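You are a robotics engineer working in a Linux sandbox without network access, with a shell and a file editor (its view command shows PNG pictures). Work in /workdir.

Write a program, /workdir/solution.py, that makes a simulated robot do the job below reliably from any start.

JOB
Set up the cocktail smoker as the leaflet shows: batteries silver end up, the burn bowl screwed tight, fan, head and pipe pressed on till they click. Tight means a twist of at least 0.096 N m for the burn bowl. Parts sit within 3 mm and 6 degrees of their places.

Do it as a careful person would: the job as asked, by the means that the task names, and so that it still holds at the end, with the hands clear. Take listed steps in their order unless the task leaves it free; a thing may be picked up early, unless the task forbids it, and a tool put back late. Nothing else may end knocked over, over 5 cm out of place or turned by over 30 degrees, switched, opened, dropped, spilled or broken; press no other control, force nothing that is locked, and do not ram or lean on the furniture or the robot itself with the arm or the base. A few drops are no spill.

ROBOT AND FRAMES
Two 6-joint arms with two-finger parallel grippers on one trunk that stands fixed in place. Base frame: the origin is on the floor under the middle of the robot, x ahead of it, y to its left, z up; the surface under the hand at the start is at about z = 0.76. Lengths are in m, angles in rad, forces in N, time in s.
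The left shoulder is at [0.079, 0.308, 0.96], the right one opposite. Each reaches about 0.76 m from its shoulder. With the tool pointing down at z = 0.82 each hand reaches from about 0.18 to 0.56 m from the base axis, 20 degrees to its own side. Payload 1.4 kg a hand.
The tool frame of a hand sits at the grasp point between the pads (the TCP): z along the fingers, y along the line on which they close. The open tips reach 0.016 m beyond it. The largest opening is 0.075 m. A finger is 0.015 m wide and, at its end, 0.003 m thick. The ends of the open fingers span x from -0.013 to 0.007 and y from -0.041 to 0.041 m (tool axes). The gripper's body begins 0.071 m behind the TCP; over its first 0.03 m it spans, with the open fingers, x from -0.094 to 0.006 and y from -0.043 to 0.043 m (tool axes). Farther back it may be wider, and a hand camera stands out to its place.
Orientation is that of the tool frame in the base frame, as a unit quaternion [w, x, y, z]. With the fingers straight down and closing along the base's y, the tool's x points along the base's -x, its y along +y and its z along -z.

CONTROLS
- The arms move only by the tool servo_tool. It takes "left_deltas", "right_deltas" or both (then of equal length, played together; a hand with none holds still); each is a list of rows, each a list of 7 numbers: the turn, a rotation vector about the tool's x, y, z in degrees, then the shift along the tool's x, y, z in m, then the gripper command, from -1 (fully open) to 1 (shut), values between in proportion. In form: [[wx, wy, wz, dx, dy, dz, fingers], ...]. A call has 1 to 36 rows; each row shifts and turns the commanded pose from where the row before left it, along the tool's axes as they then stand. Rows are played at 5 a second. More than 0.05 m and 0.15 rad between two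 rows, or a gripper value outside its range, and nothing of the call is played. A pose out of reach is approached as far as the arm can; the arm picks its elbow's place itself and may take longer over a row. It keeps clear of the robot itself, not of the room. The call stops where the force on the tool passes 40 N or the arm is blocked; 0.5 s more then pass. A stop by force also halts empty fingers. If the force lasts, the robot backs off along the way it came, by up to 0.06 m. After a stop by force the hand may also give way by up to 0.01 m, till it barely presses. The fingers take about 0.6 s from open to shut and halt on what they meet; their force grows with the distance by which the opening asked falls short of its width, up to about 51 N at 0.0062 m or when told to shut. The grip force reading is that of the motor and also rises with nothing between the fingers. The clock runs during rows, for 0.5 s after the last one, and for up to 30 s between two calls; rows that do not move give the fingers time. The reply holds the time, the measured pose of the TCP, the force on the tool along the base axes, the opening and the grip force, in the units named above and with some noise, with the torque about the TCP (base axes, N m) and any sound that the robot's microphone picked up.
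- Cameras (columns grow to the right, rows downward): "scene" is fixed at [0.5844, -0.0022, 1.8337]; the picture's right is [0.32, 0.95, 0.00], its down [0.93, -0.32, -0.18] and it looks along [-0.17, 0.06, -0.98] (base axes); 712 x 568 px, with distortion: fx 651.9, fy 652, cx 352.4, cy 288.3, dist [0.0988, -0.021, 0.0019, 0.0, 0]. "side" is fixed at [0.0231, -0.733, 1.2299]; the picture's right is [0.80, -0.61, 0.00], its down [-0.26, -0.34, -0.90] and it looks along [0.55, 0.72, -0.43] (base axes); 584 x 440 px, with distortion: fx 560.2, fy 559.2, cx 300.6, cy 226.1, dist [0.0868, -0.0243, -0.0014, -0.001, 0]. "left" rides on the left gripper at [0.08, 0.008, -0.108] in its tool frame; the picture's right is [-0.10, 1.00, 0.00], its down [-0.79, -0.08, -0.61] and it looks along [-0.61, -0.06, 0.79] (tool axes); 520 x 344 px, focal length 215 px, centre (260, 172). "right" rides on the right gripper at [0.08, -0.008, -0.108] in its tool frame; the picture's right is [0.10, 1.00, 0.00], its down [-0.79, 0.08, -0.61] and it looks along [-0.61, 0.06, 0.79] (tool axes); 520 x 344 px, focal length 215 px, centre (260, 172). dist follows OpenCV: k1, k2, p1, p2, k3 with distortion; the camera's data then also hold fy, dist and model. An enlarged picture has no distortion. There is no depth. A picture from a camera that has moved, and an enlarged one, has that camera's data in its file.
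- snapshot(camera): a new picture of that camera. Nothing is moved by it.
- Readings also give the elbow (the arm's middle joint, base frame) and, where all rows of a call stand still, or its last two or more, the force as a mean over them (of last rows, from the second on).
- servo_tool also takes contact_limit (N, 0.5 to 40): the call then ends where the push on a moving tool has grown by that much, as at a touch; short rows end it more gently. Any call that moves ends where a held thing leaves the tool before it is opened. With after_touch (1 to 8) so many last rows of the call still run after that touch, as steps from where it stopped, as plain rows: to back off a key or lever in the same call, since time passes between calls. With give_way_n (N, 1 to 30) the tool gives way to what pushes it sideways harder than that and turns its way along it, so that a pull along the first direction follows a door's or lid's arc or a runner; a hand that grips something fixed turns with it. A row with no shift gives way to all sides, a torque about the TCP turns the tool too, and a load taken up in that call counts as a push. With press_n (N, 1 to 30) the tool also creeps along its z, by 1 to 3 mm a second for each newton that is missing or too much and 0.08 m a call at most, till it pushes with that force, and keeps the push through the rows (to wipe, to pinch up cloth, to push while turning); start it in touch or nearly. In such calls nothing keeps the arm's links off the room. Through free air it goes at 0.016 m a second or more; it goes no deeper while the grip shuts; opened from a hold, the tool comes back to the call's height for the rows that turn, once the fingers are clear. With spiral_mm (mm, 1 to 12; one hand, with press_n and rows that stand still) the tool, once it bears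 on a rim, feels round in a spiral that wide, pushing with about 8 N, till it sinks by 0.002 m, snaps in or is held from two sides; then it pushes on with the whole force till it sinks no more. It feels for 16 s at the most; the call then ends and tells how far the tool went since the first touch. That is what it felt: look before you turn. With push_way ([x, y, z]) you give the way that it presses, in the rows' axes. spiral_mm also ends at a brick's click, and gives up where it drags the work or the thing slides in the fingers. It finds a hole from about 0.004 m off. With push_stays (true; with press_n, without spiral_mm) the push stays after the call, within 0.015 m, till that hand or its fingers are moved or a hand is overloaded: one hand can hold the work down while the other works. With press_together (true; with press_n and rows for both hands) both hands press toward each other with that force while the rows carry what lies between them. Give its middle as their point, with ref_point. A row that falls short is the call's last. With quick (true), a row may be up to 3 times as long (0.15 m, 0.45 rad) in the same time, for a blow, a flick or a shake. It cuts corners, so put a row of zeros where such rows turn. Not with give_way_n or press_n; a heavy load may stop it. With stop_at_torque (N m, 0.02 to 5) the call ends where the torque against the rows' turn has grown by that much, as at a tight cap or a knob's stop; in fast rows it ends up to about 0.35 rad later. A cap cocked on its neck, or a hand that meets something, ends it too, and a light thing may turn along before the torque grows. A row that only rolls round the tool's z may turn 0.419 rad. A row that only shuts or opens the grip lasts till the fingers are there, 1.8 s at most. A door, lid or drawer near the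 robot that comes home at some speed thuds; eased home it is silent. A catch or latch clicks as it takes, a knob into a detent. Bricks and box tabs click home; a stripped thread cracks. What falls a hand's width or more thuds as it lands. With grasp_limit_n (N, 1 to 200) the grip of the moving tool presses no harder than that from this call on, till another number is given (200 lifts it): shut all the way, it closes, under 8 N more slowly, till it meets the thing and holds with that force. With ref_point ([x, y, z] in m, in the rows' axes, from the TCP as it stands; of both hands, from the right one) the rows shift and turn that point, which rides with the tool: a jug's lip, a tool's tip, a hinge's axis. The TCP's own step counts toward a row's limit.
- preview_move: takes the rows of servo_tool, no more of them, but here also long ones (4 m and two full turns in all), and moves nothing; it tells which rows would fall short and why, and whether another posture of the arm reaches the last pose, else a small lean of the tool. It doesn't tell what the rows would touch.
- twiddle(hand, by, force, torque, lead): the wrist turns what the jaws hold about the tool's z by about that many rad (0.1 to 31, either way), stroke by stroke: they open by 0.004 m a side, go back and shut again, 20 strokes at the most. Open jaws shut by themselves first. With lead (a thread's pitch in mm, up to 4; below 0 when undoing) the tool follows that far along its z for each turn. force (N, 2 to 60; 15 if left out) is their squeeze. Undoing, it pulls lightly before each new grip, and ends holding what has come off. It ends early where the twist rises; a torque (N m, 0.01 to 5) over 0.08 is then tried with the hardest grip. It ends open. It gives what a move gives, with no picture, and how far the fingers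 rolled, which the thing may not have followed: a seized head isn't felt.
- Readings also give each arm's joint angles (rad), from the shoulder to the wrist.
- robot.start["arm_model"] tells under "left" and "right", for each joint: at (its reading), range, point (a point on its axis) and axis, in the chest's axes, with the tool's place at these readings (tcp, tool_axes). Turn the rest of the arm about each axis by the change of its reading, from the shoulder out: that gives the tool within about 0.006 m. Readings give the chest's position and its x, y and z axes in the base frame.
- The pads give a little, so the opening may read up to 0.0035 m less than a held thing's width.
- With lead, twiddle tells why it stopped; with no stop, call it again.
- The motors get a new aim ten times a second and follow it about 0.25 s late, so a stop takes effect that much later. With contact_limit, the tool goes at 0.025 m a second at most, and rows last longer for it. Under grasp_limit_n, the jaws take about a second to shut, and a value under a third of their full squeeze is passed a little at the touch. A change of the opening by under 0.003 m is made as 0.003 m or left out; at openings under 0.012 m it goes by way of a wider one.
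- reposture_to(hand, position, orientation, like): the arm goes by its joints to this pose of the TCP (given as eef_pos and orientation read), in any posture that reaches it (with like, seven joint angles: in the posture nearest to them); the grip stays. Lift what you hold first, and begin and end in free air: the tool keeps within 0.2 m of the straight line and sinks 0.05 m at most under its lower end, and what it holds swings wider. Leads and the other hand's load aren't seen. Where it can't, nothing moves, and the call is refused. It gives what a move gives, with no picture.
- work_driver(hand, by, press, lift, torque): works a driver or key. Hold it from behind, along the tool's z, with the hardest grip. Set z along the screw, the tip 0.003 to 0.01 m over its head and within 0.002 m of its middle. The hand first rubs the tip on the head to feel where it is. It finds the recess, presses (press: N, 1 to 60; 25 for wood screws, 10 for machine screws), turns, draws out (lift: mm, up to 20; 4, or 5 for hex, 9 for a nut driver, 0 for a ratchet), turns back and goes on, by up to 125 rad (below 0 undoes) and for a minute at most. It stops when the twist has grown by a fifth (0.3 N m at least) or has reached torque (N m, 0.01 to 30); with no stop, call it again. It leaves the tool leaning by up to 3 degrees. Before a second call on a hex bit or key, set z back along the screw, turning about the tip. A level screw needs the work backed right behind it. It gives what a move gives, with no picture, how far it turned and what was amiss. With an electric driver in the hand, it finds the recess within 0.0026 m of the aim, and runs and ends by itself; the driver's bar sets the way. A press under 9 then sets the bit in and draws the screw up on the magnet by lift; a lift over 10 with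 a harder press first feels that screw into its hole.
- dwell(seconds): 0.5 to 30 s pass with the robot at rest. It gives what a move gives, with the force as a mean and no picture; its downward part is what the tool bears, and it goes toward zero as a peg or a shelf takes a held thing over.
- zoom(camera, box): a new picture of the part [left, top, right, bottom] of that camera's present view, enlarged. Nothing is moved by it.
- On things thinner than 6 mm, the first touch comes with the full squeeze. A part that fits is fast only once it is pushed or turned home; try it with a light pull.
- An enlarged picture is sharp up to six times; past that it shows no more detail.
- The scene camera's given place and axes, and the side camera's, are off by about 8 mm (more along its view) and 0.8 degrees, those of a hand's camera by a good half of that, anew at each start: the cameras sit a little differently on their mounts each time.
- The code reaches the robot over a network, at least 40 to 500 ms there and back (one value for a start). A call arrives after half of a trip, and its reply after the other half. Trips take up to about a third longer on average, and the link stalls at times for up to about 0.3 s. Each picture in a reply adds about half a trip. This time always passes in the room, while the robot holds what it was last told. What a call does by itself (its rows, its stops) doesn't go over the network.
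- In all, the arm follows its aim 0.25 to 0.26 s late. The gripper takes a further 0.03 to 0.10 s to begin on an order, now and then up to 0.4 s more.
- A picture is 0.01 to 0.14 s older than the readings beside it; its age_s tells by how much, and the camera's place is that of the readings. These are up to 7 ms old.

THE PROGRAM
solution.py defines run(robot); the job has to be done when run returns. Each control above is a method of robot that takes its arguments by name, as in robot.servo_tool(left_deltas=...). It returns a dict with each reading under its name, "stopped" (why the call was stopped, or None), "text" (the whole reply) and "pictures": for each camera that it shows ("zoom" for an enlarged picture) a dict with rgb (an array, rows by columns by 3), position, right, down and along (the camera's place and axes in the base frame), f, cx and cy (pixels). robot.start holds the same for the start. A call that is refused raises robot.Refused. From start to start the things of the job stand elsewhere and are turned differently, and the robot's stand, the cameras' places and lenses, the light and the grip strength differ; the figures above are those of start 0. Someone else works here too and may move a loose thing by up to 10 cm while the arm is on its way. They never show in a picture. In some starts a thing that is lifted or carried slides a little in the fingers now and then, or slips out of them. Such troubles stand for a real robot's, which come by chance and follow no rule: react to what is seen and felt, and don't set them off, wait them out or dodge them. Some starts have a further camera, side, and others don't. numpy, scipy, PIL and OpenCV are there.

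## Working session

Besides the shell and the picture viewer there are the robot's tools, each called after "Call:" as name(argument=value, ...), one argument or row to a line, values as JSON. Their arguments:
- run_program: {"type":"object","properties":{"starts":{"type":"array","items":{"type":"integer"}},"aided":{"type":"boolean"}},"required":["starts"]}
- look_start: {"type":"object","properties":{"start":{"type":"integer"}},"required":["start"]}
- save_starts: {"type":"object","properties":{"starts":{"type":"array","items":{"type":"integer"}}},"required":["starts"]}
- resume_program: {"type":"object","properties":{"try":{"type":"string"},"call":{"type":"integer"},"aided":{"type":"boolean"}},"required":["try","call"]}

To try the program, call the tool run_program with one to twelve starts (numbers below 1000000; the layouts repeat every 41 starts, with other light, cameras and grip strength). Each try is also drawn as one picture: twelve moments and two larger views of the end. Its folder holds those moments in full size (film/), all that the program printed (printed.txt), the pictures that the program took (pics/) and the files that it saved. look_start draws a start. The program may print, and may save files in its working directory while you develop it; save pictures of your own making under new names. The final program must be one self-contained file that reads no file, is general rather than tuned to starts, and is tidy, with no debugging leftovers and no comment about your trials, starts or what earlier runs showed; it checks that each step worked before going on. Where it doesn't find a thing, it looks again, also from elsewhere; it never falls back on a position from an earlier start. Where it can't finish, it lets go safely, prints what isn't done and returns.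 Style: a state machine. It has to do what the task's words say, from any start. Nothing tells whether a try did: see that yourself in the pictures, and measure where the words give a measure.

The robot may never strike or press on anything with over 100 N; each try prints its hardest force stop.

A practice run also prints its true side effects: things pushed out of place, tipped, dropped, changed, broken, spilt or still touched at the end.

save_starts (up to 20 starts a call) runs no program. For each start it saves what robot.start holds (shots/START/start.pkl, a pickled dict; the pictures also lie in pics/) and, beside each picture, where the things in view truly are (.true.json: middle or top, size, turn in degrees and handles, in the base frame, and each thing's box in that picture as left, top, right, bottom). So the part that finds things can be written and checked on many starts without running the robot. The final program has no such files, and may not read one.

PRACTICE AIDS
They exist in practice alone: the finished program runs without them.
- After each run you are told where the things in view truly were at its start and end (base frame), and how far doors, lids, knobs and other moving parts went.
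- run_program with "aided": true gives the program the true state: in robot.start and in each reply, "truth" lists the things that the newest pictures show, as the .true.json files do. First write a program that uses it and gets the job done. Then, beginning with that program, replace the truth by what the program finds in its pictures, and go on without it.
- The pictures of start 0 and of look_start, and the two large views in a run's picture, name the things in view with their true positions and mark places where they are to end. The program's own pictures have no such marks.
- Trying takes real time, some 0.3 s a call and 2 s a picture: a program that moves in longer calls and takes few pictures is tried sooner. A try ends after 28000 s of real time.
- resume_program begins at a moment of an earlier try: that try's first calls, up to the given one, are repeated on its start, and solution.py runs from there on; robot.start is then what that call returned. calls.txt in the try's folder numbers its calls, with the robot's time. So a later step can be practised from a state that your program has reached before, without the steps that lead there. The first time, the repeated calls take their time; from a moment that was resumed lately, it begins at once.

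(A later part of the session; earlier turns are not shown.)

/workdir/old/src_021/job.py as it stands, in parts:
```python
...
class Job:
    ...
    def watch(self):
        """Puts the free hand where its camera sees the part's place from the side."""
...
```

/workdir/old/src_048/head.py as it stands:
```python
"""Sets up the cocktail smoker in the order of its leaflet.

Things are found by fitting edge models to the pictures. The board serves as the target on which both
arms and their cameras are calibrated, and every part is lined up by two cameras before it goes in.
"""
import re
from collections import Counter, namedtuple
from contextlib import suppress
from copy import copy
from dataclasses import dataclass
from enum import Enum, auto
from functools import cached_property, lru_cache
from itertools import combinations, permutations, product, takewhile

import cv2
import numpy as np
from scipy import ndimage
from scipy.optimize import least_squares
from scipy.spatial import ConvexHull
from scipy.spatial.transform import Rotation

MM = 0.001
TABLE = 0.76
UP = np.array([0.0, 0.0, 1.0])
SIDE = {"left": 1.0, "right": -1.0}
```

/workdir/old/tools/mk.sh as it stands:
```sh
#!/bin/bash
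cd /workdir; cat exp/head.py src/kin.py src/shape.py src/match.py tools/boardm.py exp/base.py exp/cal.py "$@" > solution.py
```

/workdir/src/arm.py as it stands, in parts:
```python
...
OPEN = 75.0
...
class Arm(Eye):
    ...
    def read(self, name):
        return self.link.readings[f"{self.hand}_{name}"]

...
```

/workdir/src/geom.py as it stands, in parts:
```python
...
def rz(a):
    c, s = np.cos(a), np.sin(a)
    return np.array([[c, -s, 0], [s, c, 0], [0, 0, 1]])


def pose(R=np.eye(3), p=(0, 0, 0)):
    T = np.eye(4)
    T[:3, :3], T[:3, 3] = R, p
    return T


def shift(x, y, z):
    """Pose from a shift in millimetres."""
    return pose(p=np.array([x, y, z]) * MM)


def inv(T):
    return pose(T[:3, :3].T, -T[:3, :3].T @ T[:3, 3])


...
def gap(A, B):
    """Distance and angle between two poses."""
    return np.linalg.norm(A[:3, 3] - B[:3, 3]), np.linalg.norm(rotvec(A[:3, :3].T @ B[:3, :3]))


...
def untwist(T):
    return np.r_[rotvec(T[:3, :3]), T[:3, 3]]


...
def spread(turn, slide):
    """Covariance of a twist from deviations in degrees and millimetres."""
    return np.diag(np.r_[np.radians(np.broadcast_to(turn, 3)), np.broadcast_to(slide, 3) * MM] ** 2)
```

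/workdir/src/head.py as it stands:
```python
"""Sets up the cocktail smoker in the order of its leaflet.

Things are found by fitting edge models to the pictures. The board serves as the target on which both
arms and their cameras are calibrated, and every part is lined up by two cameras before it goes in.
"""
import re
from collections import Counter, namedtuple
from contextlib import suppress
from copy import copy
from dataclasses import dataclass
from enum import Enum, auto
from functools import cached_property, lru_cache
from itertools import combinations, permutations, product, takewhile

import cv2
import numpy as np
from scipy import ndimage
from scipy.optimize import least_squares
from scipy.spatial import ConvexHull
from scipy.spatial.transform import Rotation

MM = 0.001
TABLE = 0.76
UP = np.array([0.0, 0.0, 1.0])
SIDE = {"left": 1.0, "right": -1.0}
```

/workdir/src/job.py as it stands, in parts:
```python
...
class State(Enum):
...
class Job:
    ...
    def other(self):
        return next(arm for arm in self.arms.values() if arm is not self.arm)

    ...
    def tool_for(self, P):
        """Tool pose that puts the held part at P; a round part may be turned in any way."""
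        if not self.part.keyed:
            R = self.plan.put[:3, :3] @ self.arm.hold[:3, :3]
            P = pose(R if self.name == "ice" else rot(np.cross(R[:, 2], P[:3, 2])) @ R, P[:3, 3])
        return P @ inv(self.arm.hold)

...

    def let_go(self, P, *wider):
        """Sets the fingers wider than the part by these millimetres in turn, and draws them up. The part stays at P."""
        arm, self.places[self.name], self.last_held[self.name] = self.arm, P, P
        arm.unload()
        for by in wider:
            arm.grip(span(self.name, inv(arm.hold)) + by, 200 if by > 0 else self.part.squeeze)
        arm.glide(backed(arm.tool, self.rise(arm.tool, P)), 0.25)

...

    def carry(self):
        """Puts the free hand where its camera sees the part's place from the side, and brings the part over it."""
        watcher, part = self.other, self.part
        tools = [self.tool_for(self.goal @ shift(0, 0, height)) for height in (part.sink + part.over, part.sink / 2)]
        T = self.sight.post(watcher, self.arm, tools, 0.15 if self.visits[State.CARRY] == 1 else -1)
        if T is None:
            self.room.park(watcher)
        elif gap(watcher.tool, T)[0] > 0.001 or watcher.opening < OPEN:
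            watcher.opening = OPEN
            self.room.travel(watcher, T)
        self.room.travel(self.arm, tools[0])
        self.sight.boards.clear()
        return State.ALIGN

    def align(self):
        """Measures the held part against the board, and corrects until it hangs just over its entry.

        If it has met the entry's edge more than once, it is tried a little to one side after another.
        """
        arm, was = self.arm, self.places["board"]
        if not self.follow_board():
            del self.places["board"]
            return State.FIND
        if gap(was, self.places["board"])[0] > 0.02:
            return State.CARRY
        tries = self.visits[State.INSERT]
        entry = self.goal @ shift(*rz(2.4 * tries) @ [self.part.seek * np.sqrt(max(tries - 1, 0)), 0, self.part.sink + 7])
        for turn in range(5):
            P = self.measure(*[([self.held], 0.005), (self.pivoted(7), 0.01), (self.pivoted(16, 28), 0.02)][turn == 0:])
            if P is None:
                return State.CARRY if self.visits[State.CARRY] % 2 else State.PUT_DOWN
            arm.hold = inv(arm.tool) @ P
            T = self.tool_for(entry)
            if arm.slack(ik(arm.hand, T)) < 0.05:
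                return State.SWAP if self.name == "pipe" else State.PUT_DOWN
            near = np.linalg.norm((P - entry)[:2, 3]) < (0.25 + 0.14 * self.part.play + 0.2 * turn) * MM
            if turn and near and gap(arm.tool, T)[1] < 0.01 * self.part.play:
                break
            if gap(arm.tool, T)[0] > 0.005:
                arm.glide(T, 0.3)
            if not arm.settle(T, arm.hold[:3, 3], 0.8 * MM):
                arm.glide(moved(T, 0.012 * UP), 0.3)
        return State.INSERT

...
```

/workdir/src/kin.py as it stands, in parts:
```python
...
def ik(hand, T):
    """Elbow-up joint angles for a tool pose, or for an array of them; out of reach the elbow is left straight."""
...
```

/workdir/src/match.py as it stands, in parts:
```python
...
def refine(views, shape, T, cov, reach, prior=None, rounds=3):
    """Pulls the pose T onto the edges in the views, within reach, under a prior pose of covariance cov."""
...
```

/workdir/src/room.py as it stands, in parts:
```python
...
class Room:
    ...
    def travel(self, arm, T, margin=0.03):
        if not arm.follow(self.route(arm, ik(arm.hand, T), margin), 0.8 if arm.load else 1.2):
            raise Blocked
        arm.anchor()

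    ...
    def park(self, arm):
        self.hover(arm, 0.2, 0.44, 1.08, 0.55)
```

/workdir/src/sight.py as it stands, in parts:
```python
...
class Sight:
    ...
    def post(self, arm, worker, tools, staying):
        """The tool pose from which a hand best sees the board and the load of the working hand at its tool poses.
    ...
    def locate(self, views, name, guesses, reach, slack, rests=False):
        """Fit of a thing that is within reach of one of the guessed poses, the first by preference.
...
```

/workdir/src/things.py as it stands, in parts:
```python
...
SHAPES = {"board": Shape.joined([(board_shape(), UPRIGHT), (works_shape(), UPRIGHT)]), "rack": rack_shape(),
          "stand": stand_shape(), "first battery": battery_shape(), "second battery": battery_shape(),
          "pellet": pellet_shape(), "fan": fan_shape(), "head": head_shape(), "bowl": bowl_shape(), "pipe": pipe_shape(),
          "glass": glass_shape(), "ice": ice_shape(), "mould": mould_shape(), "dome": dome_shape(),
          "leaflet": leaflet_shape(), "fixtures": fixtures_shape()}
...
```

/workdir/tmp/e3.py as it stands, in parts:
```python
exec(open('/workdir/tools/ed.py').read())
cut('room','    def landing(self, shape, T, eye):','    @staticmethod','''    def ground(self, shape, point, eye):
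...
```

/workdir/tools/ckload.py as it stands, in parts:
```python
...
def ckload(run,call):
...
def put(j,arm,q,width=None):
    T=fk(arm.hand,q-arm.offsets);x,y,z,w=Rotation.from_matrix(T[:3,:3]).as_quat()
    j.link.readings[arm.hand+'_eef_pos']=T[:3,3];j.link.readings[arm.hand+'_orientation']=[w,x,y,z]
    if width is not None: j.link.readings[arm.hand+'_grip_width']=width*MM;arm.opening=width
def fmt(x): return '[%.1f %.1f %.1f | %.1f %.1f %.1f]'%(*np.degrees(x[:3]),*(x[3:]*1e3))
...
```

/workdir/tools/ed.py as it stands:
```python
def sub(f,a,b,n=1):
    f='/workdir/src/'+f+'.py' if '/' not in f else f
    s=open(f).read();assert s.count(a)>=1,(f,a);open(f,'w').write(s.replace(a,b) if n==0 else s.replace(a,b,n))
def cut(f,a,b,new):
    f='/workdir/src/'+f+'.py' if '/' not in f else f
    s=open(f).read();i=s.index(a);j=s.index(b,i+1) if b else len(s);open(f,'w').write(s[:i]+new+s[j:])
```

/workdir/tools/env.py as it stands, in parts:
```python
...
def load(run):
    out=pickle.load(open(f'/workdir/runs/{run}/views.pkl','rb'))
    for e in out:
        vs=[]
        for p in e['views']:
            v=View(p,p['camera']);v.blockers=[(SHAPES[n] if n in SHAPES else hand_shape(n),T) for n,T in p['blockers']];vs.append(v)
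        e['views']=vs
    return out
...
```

```bash
cd /workdir; cut -c1-170 runs/050_start102/log.txt | head -70; echo; python tools/sum.py 049_start67 049_start105 049_start106 | grep -E "pellet|head|pipe" | cut -c1-900
```

```text
== find ['glass'] t 861.2 real 1695 call 547
  spot (1, 1, 2, 0.42) 0.37 141 [602.96 199.86 758.77] 0
  spot (360, 12, 2, 0.6) 0.85 85 [606.87 198.45 760.26] -3
  spot (1, 1, 2, 0.42) 0.40 140 [588.33 -25.55 779.02] -0
  spot (360, 12, 2, 0.6) 0.78 85 [607.68 203.79 760.69] -0
== approach ['glass'] t 876.8 real 1730 call 568
  plan ('left', '10.1', '(-3 30)', '(36 40)') ('relay', array([-0.  , -6.67, 58.43]), '(46 48)')
  locate glass 0.84 84 moved [-0.1 -1.9 -0.0 deg | 1.4 2.3 2.7 mm] 1
  locate glass 0.82 82 moved [0.3 -1.2 0.5 deg | 3.9 1.9 4.2 mm] 1
  locate glass 0.77 82 moved [0.2 0.6 0.0 deg | 2.4 1.0 0.6 mm] 1
== grasp ['glass'] t 892.0 real 1753 call 573
  settle True [-0.12 -0.06 -0.38]
  grip (0, 20) 55.3 18.6
== hand_over ['glass'] t 909.4 real 1780 call 580
  locate glass 0.68 127 moved [0.9 -0.1 2.8 deg | -9.6 6.7 -6.6 mm] 1
  locate glass 0.64 127 moved [-1.1 0.1 0.3 deg | -0.9 -7.7 2.3 mm] 1
  settle True [-0.08  0.47  1.35]
  grip (0, 20) 55.5 19.1
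  grip (70.30000000000001,) 70.3 0.2
== carry ['glass'] t 937.7 real 1845 call 592
== align ['glass'] t 947.3 real 1870 call 594
  set board [546.21   2.61 761.1 ] -94.7
  locate glass 0.63 227 moved [0.2 -0.5 0.8 deg | 1.4 5.4 -2.9 mm] goal [-0.9 -0.7 41.1 deg | 5.6 2.1 19.4 mm] 2
  settle True [-0.08  0.18 -0.17]
  locate glass 0.65 226 moved [0.0 0.1 -0.3 deg | 0.6 -0.1 -0.6 mm] goal [-0.1 0.3 41.0 deg | 0.4 0.3 12.7 mm] 2
== insert ['glass'] t 959.7 real 1902 call 611
    play [-0.2 0.3 40.8 deg | 1.0 -0.0 -1.1 mm] F [-1.75 -1.    1.08] M [0.01, -0.01, 0.01] w 55.5
== release ['glass'] t 963.6 real 1910 call 612
  grip (65, 200) 65.5 0.1
== check ['glass'] t 966.9 real 1916 call 614
  grip (75.0,) 74.5 0.1
  locate glass 0.69 282 moved [-0.2 -0.2 -0.1 deg | 0.5 -0.4 -0.1 mm] goal [-0.2 -0.2 -0.1 deg | 0.5 -0.4 -0.1 mm] 2
== approach ['ice'] t 968.3 real 1924 call 623
  plan ('left', '3.3', '(-10 25)', '(-25 25)') None
  locate ice 0.92 36 moved [-0.0 -0.0 0.0 deg | 2.1 0.2 -5.5 mm] 1
  locate ice 0.90 48 moved [-0.0 -0.0 -0.0 deg | -2.5 0.8 3.1 mm] 1
== grasp ['ice'] t 983.4 real 1947 call 628
  settle True [0.12 0.1  0.66]
  grip (0, 15) 38.9 9.3
== carry ['ice'] t 994.8 real 1965 call 633
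== align ['ice'] t 1004.8 real 1991 call 635
  set board [548.34  -1.15 761.33] -94.5
  locate ice 0.72 74 moved [0.3 -0.0 0.3 deg | -1.8 0.2 0.8 mm] goal [0.4 0.3 80.3 deg | -6.4 -4.3 30.1 mm] 2
  settle True [ 0.3  -0.37  0.66]
  locate ice 0.82 73 moved [0.1 -0.1 -0.1 deg | 0.5 0.0 -0.2 mm] goal [0.6 -0.1 79.9 deg | 0.4 0.8 7.5 mm] 2
== insert ['ice'] t 1023.0 real 2046 call 657
    play [0.7 -0.2 80.0 deg | 1.2 1.8 1.9 mm] F [ 0.86 -0.04  0.54] M [0.04, -0.02, -0.03] w 38.9
== release ['ice'] t 1027.3 real 2050 call 658
  grip (43, 200) 42.9 0.1
  grip (30, 15) 30.9 0.0
== check ['ice'] t 1032.4 real 2056 call 661
  grip (75.0,) 75.0 0.1
  locate ice 0.73 96 moved [-0.4 -1.0 -0.7 deg | 1.4 1.4 0.4 mm] goal [-0.4 -1.0 -0.7 deg | 1.4 1.4 -38.6 mm] 2
== finish [] t 1034.0 real 2064 call 670
end
  first battery[0.0 0.0 0.0 deg | 62.6 10.2 43.7 mm]
  second battery[0.0 0.0 0.0 deg | 62.6 -10.2 43.7 mm]
  fan[0.0 0.0 0.0 deg | 94.0 0.0 82.0 mm]
  head[0.0 0.0 0.0 deg | 82.0 0.0 73.7 mm]
  bowl[0.0 0.0 0.0 deg | 100.0 0.0 103.0 mm]
  pellet[0.0 0.0 0.0 deg | 100.0 0.0 115.0 mm]
  glass[0.0 0.0 0.0 deg | -62.0 0.0 18.6 mm]
  ice[0.0 0.0 0.0 deg | -62.0 0.0 28.1 mm]
  board
  [548.34  -1.15 760.  ]

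  'head' t310 a@244 (right 5.0 (25 35) (24 35))  0.89 0.89 0.91 g c align x3 0.66/2(-0.2 0.4 14.1) i 0.65/2(0.1 0.5 4.1) align x2 0.66/2(-0.2 0.3 13.9) i p !['heard: snap'] r check 0.74/2(0.2 -0.1 -0.4)
  'pellet' t601 a@419 (right 4.2 (3 30) (34 30))  0.92 0.89 g c align x3 0.71/2(0.0 0.0 21.7) i p r check 0.59/2(2.5 -4.9 2.9) a@472 (right 4.6 (36 30) (34 30))  0.87 a@475 (right 4.9 (17 40) (34 30))  0.96 a@477 (right 4.2 (30 54) (34 30))  0.95 0.97 0.99 g c align MOVED[-8.6 -4.7 0.7|0.2 -0.5 -4.0] MOVED[-11.4 -5.0 1.1|-1.2 -3.5 0.1] x5 0.87/2(-0.1 0.7 22.0) i p r check 0.91/2(-0.1 0.2 0.3)
  'pipe' t934 a@691 (right 11.3 (-13 52) (4 50)) (relay ([19.   -3.83 78.71]) (-60 50)) 0.89 0.81 0.87 g hand_over 0.79 0.83 c align MOVED[-0.5 2.0 1.3|4.1 -1.3 -2.1] x3 0.75/2(-0.8 -0.3 23.8) i p !['heard: snap'] r check 0.74/2(-0.4 0.7 0.2)
  'head' t369 a@248 (right 4.3 (35 25) (24 25))  0.88 0.89 0.85 g LOST@258 FIND@259 a@280 (right 4.4 (42 25) (24 25))  0.88 0.91 0.89 g c LOST@293 FIND@294 a@315 (right 4.9 (84 25) (24 25))  0.75 0.73 0.74 g c align x3 0.67/2(0.5 0.2 11.6) i 0.60/2(0.3 0.3 4.1) align x4 0.67/2(0.2 0.0 11.8) i 0.65/2(0.2 0.4 4.0) p r check 0.67/2(0.2 0.1 2.7) POKE@425 !['heard: snap'] check 0.76/2(0.2 0.1 -1.5)
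  'pellet' t979 a@561 (right 3.8 (-18 25) (24 25))  0.94 0.92 g c align MOVED[0.8 -0.5 0.3|-1.1 2.0 5.3] x3 0.79/2(-0.3 0.3 20.9) i p r check 0.79/2(-0.5 1.0 -0.3)
  'pipe' t1318 a@794 (right 13.9 (-22 41) (-5 60)) (relay ([19.   -4.33 78.  ]) (-60 60)) 0.65 a@796 (right 20.0 (-45 49) (-5 70)) (relay ([19.   -4.7  77.21]) (-99 36)) 0.80 a@798 (right 14.0 (-24 42) (-5 60)) (relay ([19.   -4.33 78.  ]) (-60 60)) 0.86 0.73 0.77 g hand_over 0.81 0.78 c align x2 0.78/2(0.0 -0.7 25.6) i p !['heard: snap'] r check 0.76/2(-0.7 -0.1 -0.2)
  'head' t474 a@266 (right 5.6 (28 40) (14 40))  0.25 0.27 LOST@269 FIND@269 a@280 (left 5.1 (-30 35) (-46 35))  0.87 0.87 0.91 g c align B:right/0.012/0.00 B:right/0.11/0.00 MOVED[0.7 -1.0 -1.1|-1.8 -1.3 -6.0] x3 0.72/1(0.5 0.2 13.0) i p !['heard: snap'] r check B:left/0.11/0.89 B:right/0.012/0.00 B:right/0.11/0.00 0.00/0(0.0 0.0 0.0)
  'pellet' t899 a@457 (right 4.6 (7 35) (34 35))  0.90 0.97 g c align x3 0.81/2(-0.1 0.6 21.1) i p r check 0.90/2(-0.2 0.5 -0.1)
  'pipe' t1194 a@634 (right 10.8 (-6 61) (5 40)) (relay ([19.   -3.21 79.33]) (-60 70)) 0.73 0.77 0.83 g hand_over 0.82 0.82 c align x3 0.72/2(0.4 -0.1 23.7) i p align MOVED[-4.7 2.3 1.8|-1.2 -5.8 1.6] x2 0.74/2(-0.0 0.6 26.5) i p !['heard: snap'] r check 0.73/2(-0.4 -0.2 -0.1)
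```

```bash
cd /workdir && cat tmp/v.py; sed -n "/== approach \['pipe'\]/,/== grasp/p" runs/049_start105/log.txt | cut -c1-170; sed -n "/== insert \['pellet'\]/,/== grasp/p" runs/049_start67/log.txt | head -24 | cut -c1-170;  python tmp/v.py 049_start105 'stand approach' '[0,1,2]' 3 600; ls runs/049_start106/ck_2[6-9]*
```

```text
exec(open('/workdir/tools/env.py').read())
run,pat=sys.argv[1:3];sel=eval(sys.argv[3]) if len(sys.argv)>3 else slice(None)
es=[e for e in load(run) if pat in e['tag']]
es=[es[i] for i in sel] if isinstance(sel,(list,tuple)) else es[sel]
show(es,cols=int(sys.argv[4]) if len(sys.argv)>4 else 3,size=int(sys.argv[5]) if len(sys.argv)>5 else 440)
== approach ['pipe'] t 1318.0 real 2991 call 794
  plan ('right', '13.9', '(-22 41)', '(-5 60)') ('relay', array([19.  , -4.33, 78.  ]), '(-60 60)')
  locate stand 0.65 103 moved [0.8 -0.2 179.4 deg | -3.2 10.1 -2.9 mm] 1
== approach ['pipe'] t 1332.2 real 3013 call 796
  plan ('right', '20.0', '(-45 49)', '(-5 70)') ('relay', array([19.  , -4.7 , 77.21]), '(-99 36)')
  locate stand 0.80 82 moved [-0.2 0.5 179.8 deg | 1.1 1.6 1.4 mm] 1
== approach ['pipe'] t 1343.5 real 3037 call 798
  plan ('right', '14.0', '(-24 42)', '(-5 60)') ('relay', array([19.  , -4.33, 78.  ]), '(-60 60)')
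  locate stand 0.86 109 moved [0.1 -0.2 -0.1 deg | -1.7 2.9 -1.3 mm] 1
  locate pipe 0.73 74 moved [-0.1 -0.1 -1.3 deg | -4.9 0.2 -6.2 mm] 1
  locate pipe 0.77 82 moved [-0.8 0.4 0.7 deg | -0.6 -2.3 1.1 mm] 1
== grasp ['pipe'] t 1355.2 real 3058 call 803
== insert ['pellet'] t 655.0 real 1721 call 456
    play [-0.3 -0.4 50.7 deg | 0.5 -1.6 5.7 mm] F [0.14 0.02 0.23] M [0.02, -0.02, 0.02] w 14.0
    play [0.3 0.1 50.4 deg | 0.7 0.5 2.2 mm] F [2.9 0.8 0. ] M [0.01, -0.05, 0.05] w 14.0
== press ['pellet'] t 659.8 real 1733 call 458
    play [-0.2 0.3 50.6 deg | 0.9 -1.2 0.1 mm] F [-0.34 -0.11  1.48] M [0.06, -0.04, -0.03] w 14.0
    play [0.2 0.5 50.4 deg | 1.0 0.5 3.9 mm] F [0.5 0.6 0.4] M [0.01, 0.04, 0.01] w 14.0
    play [1.0 1.0 50.3 deg | 0.0 3.4 15.5 mm] F [ 4.9  2.7 -0.2] M [-0.04, 0.06, 0.01] w 14.0
== release ['pellet'] t 664.8 real 1747 call 461
  grip (23.1, 200) 23.0 0.0
== check ['pellet'] t 667.3 real 1750 call 463
  grip (75.0,) 74.9 0.1
  locate pellet 0.59 69 moved [-1.1 1.7 -1.0 deg | 2.5 -4.9 2.9 mm] goal [-1.1 1.7 -1.0 deg | 2.5 -4.9 2.9 mm] 2
== approach ['pellet'] t 668.9 real 1757 call 472
  plan ('right', '4.6', '(36 30)', '(34 30)') None
  locate pellet 0.87 35 moved [9.5 9.2 0.1 deg | -2.4 3.7 0.4 mm] 1
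== approach ['pellet'] t 676.7 real 1768 call 475
  plan ('right', '4.9', '(17 40)', '(34 30)') None
  locate pellet 0.96 40 moved [11.9 3.4 3.2 deg | -0.5 4.1 3.9 mm] 1
== approach ['pellet'] t 682.0 real 1778 call 477
  plan ('right', '4.2', '(30 54)', '(34 30)') None
  locate pellet 0.95 39 moved [-3.3 1.6 0.0 deg | 0.2 1.7 -1.2 mm] 1
  locate pellet 0.97 39 moved [-2.0 2.0 0.0 deg | -0.1 2.6 -1.7 mm] 1
  locate pellet 0.99 38 moved [-3.1 0.8 0.0 deg | -2.5 -3.3 -0.2 mm] 1
== grasp ['pellet'] t 690.5 real 1792 call 482
runs/049_start106/ck_266.pkl
runs/049_start106/ck_269.pkl
runs/049_start106/ck_280.pkl
runs/049_start106/ck_291.pkl
```

View /workdir/tmp/a.png

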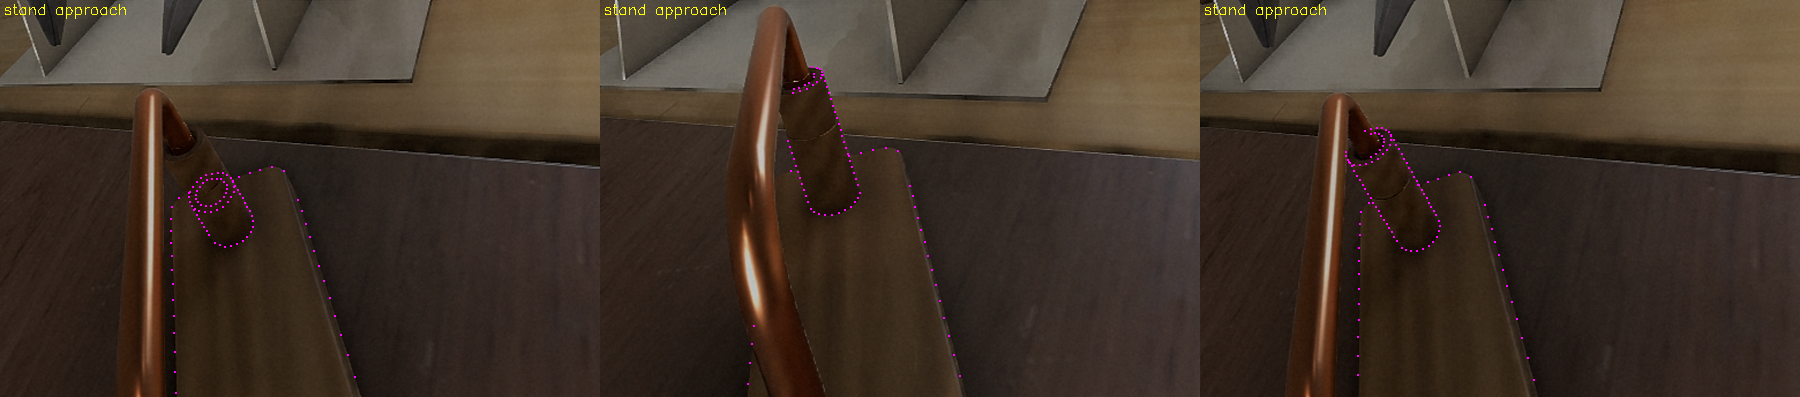

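```bash
cd /workdir && awk '$1>=436 && $1<464' runs/049_start67/trace.txt | cut -c1-220; cat > tmp/g4.py <<'E'
exec(open('/workdir/tools/ckload.py').read())
j=ckload('049_start105',794)
e=[e for e in load('049_start105') if e['tag']=='stand approach'][0];v=e['views'][0]
P=j.places['stand'];sh=SHAPES['stand']
for reach in (0.02,0.03):
    f=j.sight.locate([v],'stand',[P],reach,0.7,True);print(reach,f.support,f.count,fmt(untwist(inv(P)@f.pose)))
Q=e['fits'][0][1]@pose(rz(np.pi))
f=refine([v],sh,Q,spread((.7,.7,5),4),.002,rounds=4);print(f.support,f.count,fmt(untwist(inv(P)@f.pose)))
f=j.sight.locate([v],'stand',[Q],0.02,0.7,True);print(f.support,f.count,fmt(untwist(inv(P)@f.pose)))
j=ckload('049_start106',291)
part=j.part
tools = [j.tool_for(j.goal @ shift(0, 0, height)) for height in (part.sink + part.over, part.sink / 2)]
print(j.arm.hand,j.sight.post(j.other,j.arm,tools,.15),j.other.tool)
E
python tmp/g4.py
```

```text
439 align right 6 part [-0.0 -0.1 50.8 deg | -1.7 1.0 18.8 mm] lag [  2.   0.  15. -13.   4.   4.] way [ 1  1  1 -1  1  1] sag [-1. -4. -1. -9. -2. -3.] F [1.5, 0.7, 0.0] M [-0.01, 0.0, 0.0] w 14.0
440 align right 11 part [0.1 0.2 50.7 deg | -1.4 1.1 20.3 mm] lag [  4. -23.  12. -11.   7.   1.] way [ 1 -1  1 -1  1  1] sag [-1. -4. -1. -9. -2. -3.] F [-2.5, -1.3, -0.4] M [0.05, -0.07, -0.04] w 14.0
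441 align right 11 part [0.2 -0.2 50.7 deg | -0.6 0.4 22.8 mm] lag [  2. -20.  15. -15.   2.   3.] way [ 1 -1  1 -1  1  1] sag [-1. -6.  2. -8. -0. -3.] F [3.3, 1.5, -0.2] M [0.02, 0.03, 0.04] w 14.0
442 align right 11 part [0.3 -0.0 50.5 deg | -1.3 0.3 22.2 mm] lag [  1. -17.   8.  -8.   2.  -2.] way [ 1 -1  1 -1  1  1] sag [-2. -6.  4. -9. -1. -3.] F [5.3, 3.5, 1.1] M [-0.01, 0.06, 0.1] w 14.0
443 align right 11 part [0.1 -0.0 50.6 deg | 0.6 0.3 22.1 mm] lag [  4. -18.  12. -14.   4.   2.] way [ 1 -1  1 -1  1  1] sag [-3. -5.  3. -7. -2. -4.] F [-0.9, -0.4, -1.5] M [-0.02, -0.02, -0.03] w 14.0
444 align right 11 part [0.2 0.1 50.4 deg | 0.1 0.3 24.1 mm] lag [  4. -16.  16. -17.   4.  -2.] way [ 1 -1  1 -1  1  1] sag [-2. -5.  4. -8. -2. -4.] F [3.6, 2.4, 0.3] M [-0.07, -0.01, 0.05] w 14.0
450 align right 11 part [-0.1 -0.1 51.0 deg | 0.6 0.7 21.5 mm] lag [  4. -24.  25. -23.   5.   6.] way [ 1 -1  1 -1  1  1] sag [ -2.  -4.   5. -10.  -2.  -5.] F [-4.0, -2.4, -2.2] M [0.02, -0.07, 0.01] w 14.0
451 align right 11 part [0.2 0.1 51.0 deg | -0.5 0.2 21.1 mm] lag [  4. -18.  13. -12.   7.   6.] way [ 1 -1  1 -1  1  1] sag [ -1.  -6.   9. -12.  -1.  -3.] F [-3.2, -1.9, -1.0] M [0.03, -0.02, 0.0] w 14.0
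457 insert right 10 part [-0.3 -0.4 50.7 deg | 0.5 -1.6 5.7 mm] lag [ 2. -6. 17. -2.  5.  2.] way [ 1 -1  1 -1  1  1] sag [ -1.  -5.   8. -11.  -0.  -2.] F [0.2, 0.2, 0.1] M [0.02, -0.02, 0.02] w 14.0
458 insert right 5 part [0.3 0.1 50.4 deg | 0.7 0.5 2.2 mm] lag [ -5. -13.  11. -14.  -6.   1.] way [-1 -1  1 -1 -1  1] sag [ -1.  -5.   8. -11.  -0.  -2.] F [2.9, 0.8, 0.0] M [0.01, -0.05, 0.05] w 14.0
459 press right 6 part [-0.2 0.3 50.6 deg | 0.9 -1.2 0.1 mm] lag [-4. 10. 28.  7.  1.  1.] way [-1 -1  1 -1 -1  1] sag [ -1.  -5.   8. -11.  -0.  -2.] F [-4.3, -1.7, 0.6] M [0.06, -0.04, -0.03] w 14.0
460 press right 3 part [0.2 0.5 50.4 deg | 1.0 0.5 3.9 mm] lag [ -1. -14.  20. -22.   1.  -1.] way [-1 -1  1 -1 -1  1] sag [ -1.  -5.   8. -11.  -0.  -2.] F [0.5, 0.6, 0.4] M [0.01, 0.04, 0.01] w 14.0
461 press right 4 part [1.0 1.0 50.3 deg | 0.0 3.4 15.5 mm] lag [ -3. -15.  28. -22.   2.   1.] way [-1 -1 -1  1 -1  1] sag [ -1.  -5.   8. -11.  -0.  -2.] F [4.9, 2.7, -0.2] M [-0.04, 0.06, 0.01] w 14.0
462 release right 3 part  lag [-3. -2.  0. -5. -2. -4.] way [0 0 0 0 0 0] sag [-1. -4. -1. -9. -2. -3.] F [-1.6, -0.8, -0.9] M [-0.01, 0.01, 0.05] w 23.0
463 release right 4 part  lag [-2.  9. -5.  4. -2. -2.] way [ 0  1 -1  1  0  0] sag [-1. -4. -1. -9. -2. -3.] F [-0.7, -0.4, -0.6] M [0.04, -0.04, 0.0] w 23.0
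0.02 0.5027967266219395 118 [0.3 0.5 -3.7 | 3.8 7.3 4.9]
0.03 0.60017520343969 111 [-0.4 0.5 -0.6 | -1.0 9.8 -3.7]
0.8062078832198671 109 [0.7 0.6 -0.7 | -3.9 10.0 -3.4]
0.8067396758384334 108 [0.8 0.6 -0.8 | -4.4 9.9 -3.8]
left [[-0.59  0.72  0.37  0.2 ]
 [ 0.6   0.7  -0.39 -0.44]
 [-0.54 -0.   -0.84  1.08]
 [ 0.    0.    0.    1.  ]] [[-0.59  0.72  0.37  0.2 ]
 [ 0.6   0.7  -0.39 -0.44]
 [-0.54 -0.   -0.84  1.08]
 [ 0.    0.    0.    1.  ]]
```

```bash
cd /workdir && python - <<'E'
import glob,re,numpy as np
from collections import defaultdict
D=defaultdict(list)
for f in sorted(glob.glob('/workdir/runs/04[0-39]_*/log.txt')):
    L=open(f).read().splitlines()
    for i,l in enumerate(L):
        m=re.match(r"== release \['(.*)'\]",l)
        if m:
            p=re.search(r'play \[.*\| (\S+) (\S+) (\S+) mm',L[i-1])
            if p: D[m[1]].append((float(p[3]),f[14:26]))
for n,v in D.items():
    z=np.array([a for a,_ in v]);print(n,len(z),np.percentile(z,[1,10,50,90,99]).round(1),sorted(v)[-4:])
E
python - <<'E'
exec(open('/workdir/tools/ed.py').read())
cut('/workdir/src/job.py','    def carry(self):','    def align(self):','''    def carry(self):
        """Brings the part over its place. The free hand moves once more if the way to a far better view is then clear."""
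        part = self.part
        tools = [self.tool_for(self.goal @ shift(0, 0, height)) for height in (part.sink + part.over, part.sink / 2)]
        self.watch(tools, 0.15 if self.visits[State.CARRY] == 1 else -1)
        self.room.travel(self.arm, tools[0])
        self.watch(tools, 0.8)
        self.sight.boards.clear()
        return State.ALIGN

''')
sub('/workdir/src/job.py','    def let_go(self, P, *wider):','''    def watch(self, tools, staying):
        """Puts the free hand where its camera sees the part from the side, with the working hand at these tool poses."""
        watcher, T = self.other, self.sight.post(self.other, self.arm, tools, staying)
        if T is None:
            self.room.park(watcher)
        elif gap(watcher.tool, T)[0] > 0.001 or watcher.opening < OPEN:
            watcher.opening = OPEN
            self.room.travel(watcher, T)

    def let_go(self, P, *wider):''')
E
cat > tmp/g4.py <<'E'
exec(open('/workdir/tools/ckload.py').read())
j=ckload('049_start106',291)
part=j.part
tools = [j.tool_for(j.goal @ shift(0, 0, height)) for height in (part.sink + part.over, part.sink / 2)]
put(j,j.arm,ik(j.arm.hand,tools[0]))
t=time.time();print(j.arm.hand,j.sight.post(j.other,j.arm,tools,.8),time.time()-t)
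E
python tmp/g4.py
```

```text
glass 36 [-1.4 -1.  -0.6  0.1  1.8] [(0.2, '042_start89/'), (0.3, '049_start105'), (0.4, '043_start92/'), (2.6, '042_start58/')]
first battery 36 [0.1 1.5 4.  6.6 7.8] [(6.7, '043_start97/'), (7.1, '042_start51/'), (7.3, '043_start100'), (8.0, '042_start58/')]
second battery 36 [ 0.6  1.8  3.4  8.6 12.4] [(9.4, '042_start89/'), (11.2, '049_start66/'), (11.6, '043_start92/'), (12.9, '042_start51/')]
fan 36 [-4.6 -0.6 -0.1  0.3  0.4] [(0.3, '043_start97/'), (0.3, '043_start98/'), (0.3, '049_start70/'), (0.5, '043_start101')]
head 36 [-1.5 -0.8  0.2  2.1  2.9] [(2.3, '043_start91/'), (2.7, '049_start105'), (2.8, '042_start89/'), (2.9, '043_start94/')]
pellet 37 [-0.3 -0.1  4.3  8.2 14.3] [(8.3, '043_start99/'), (8.8, '043_start101'), (12.3, '049_start107'), (15.5, '049_start67/')]
ice 35 [-2.2 -0.7  1.8  3.2  4.3] [(3.2, '049_start103'), (3.6, '049_start67/'), (4.0, '049_start66/'), (4.5, '042_start87/')]
dome 34 [-1.7 -1.2 -0.1  1.2  1.3] [(1.2, '042_start60/'), (1.3, '049_start105'), (1.3, '049_start66/'), (1.3, '049_start70/')]
pipe 34 [-1.8 -0.9  0.4  1.4  1.9] [(1.4, '043_start94/'), (1.4, '049_start69/'), (1.7, '049_start65/'), (2.0, '049_start66/')]
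left [[-0.34 -0.88  0.34  0.43]
 [-0.62  0.48  0.62 -0.14]
 [-0.71  0.   -0.71  0.94]
 [ 0.    0.    0.    1.  ]] 1.174708366394043
```

```bash
cd /workdir && ls && cat tools/mk.sh && wc -l src/*.py && ls runs | tail -5
```

```text
exp
old
pics
runs
shots
solution.py
src
start0
tmp
tools
#!/bin/bash
cd /workdir; cat $(for f in $(cat src/ORDER); do echo src/$f.py; done) "$@" > solution.py; python -c "exec(open('solution.py').read().replace(\"open('log.txt'\",\"open('/dev/null'\"))"
   203 src/arm.py
   101 src/geom.py
    25 src/head.py
   652 src/job.py
    65 src/kin.py
   197 src/match.py
   200 src/plan.py
   121 src/room.py
   215 src/shape.py
   290 src/sight.py
   254 src/things.py
  2323 total
049_start69
049_start70
050_start102
_pipe
_stand
```

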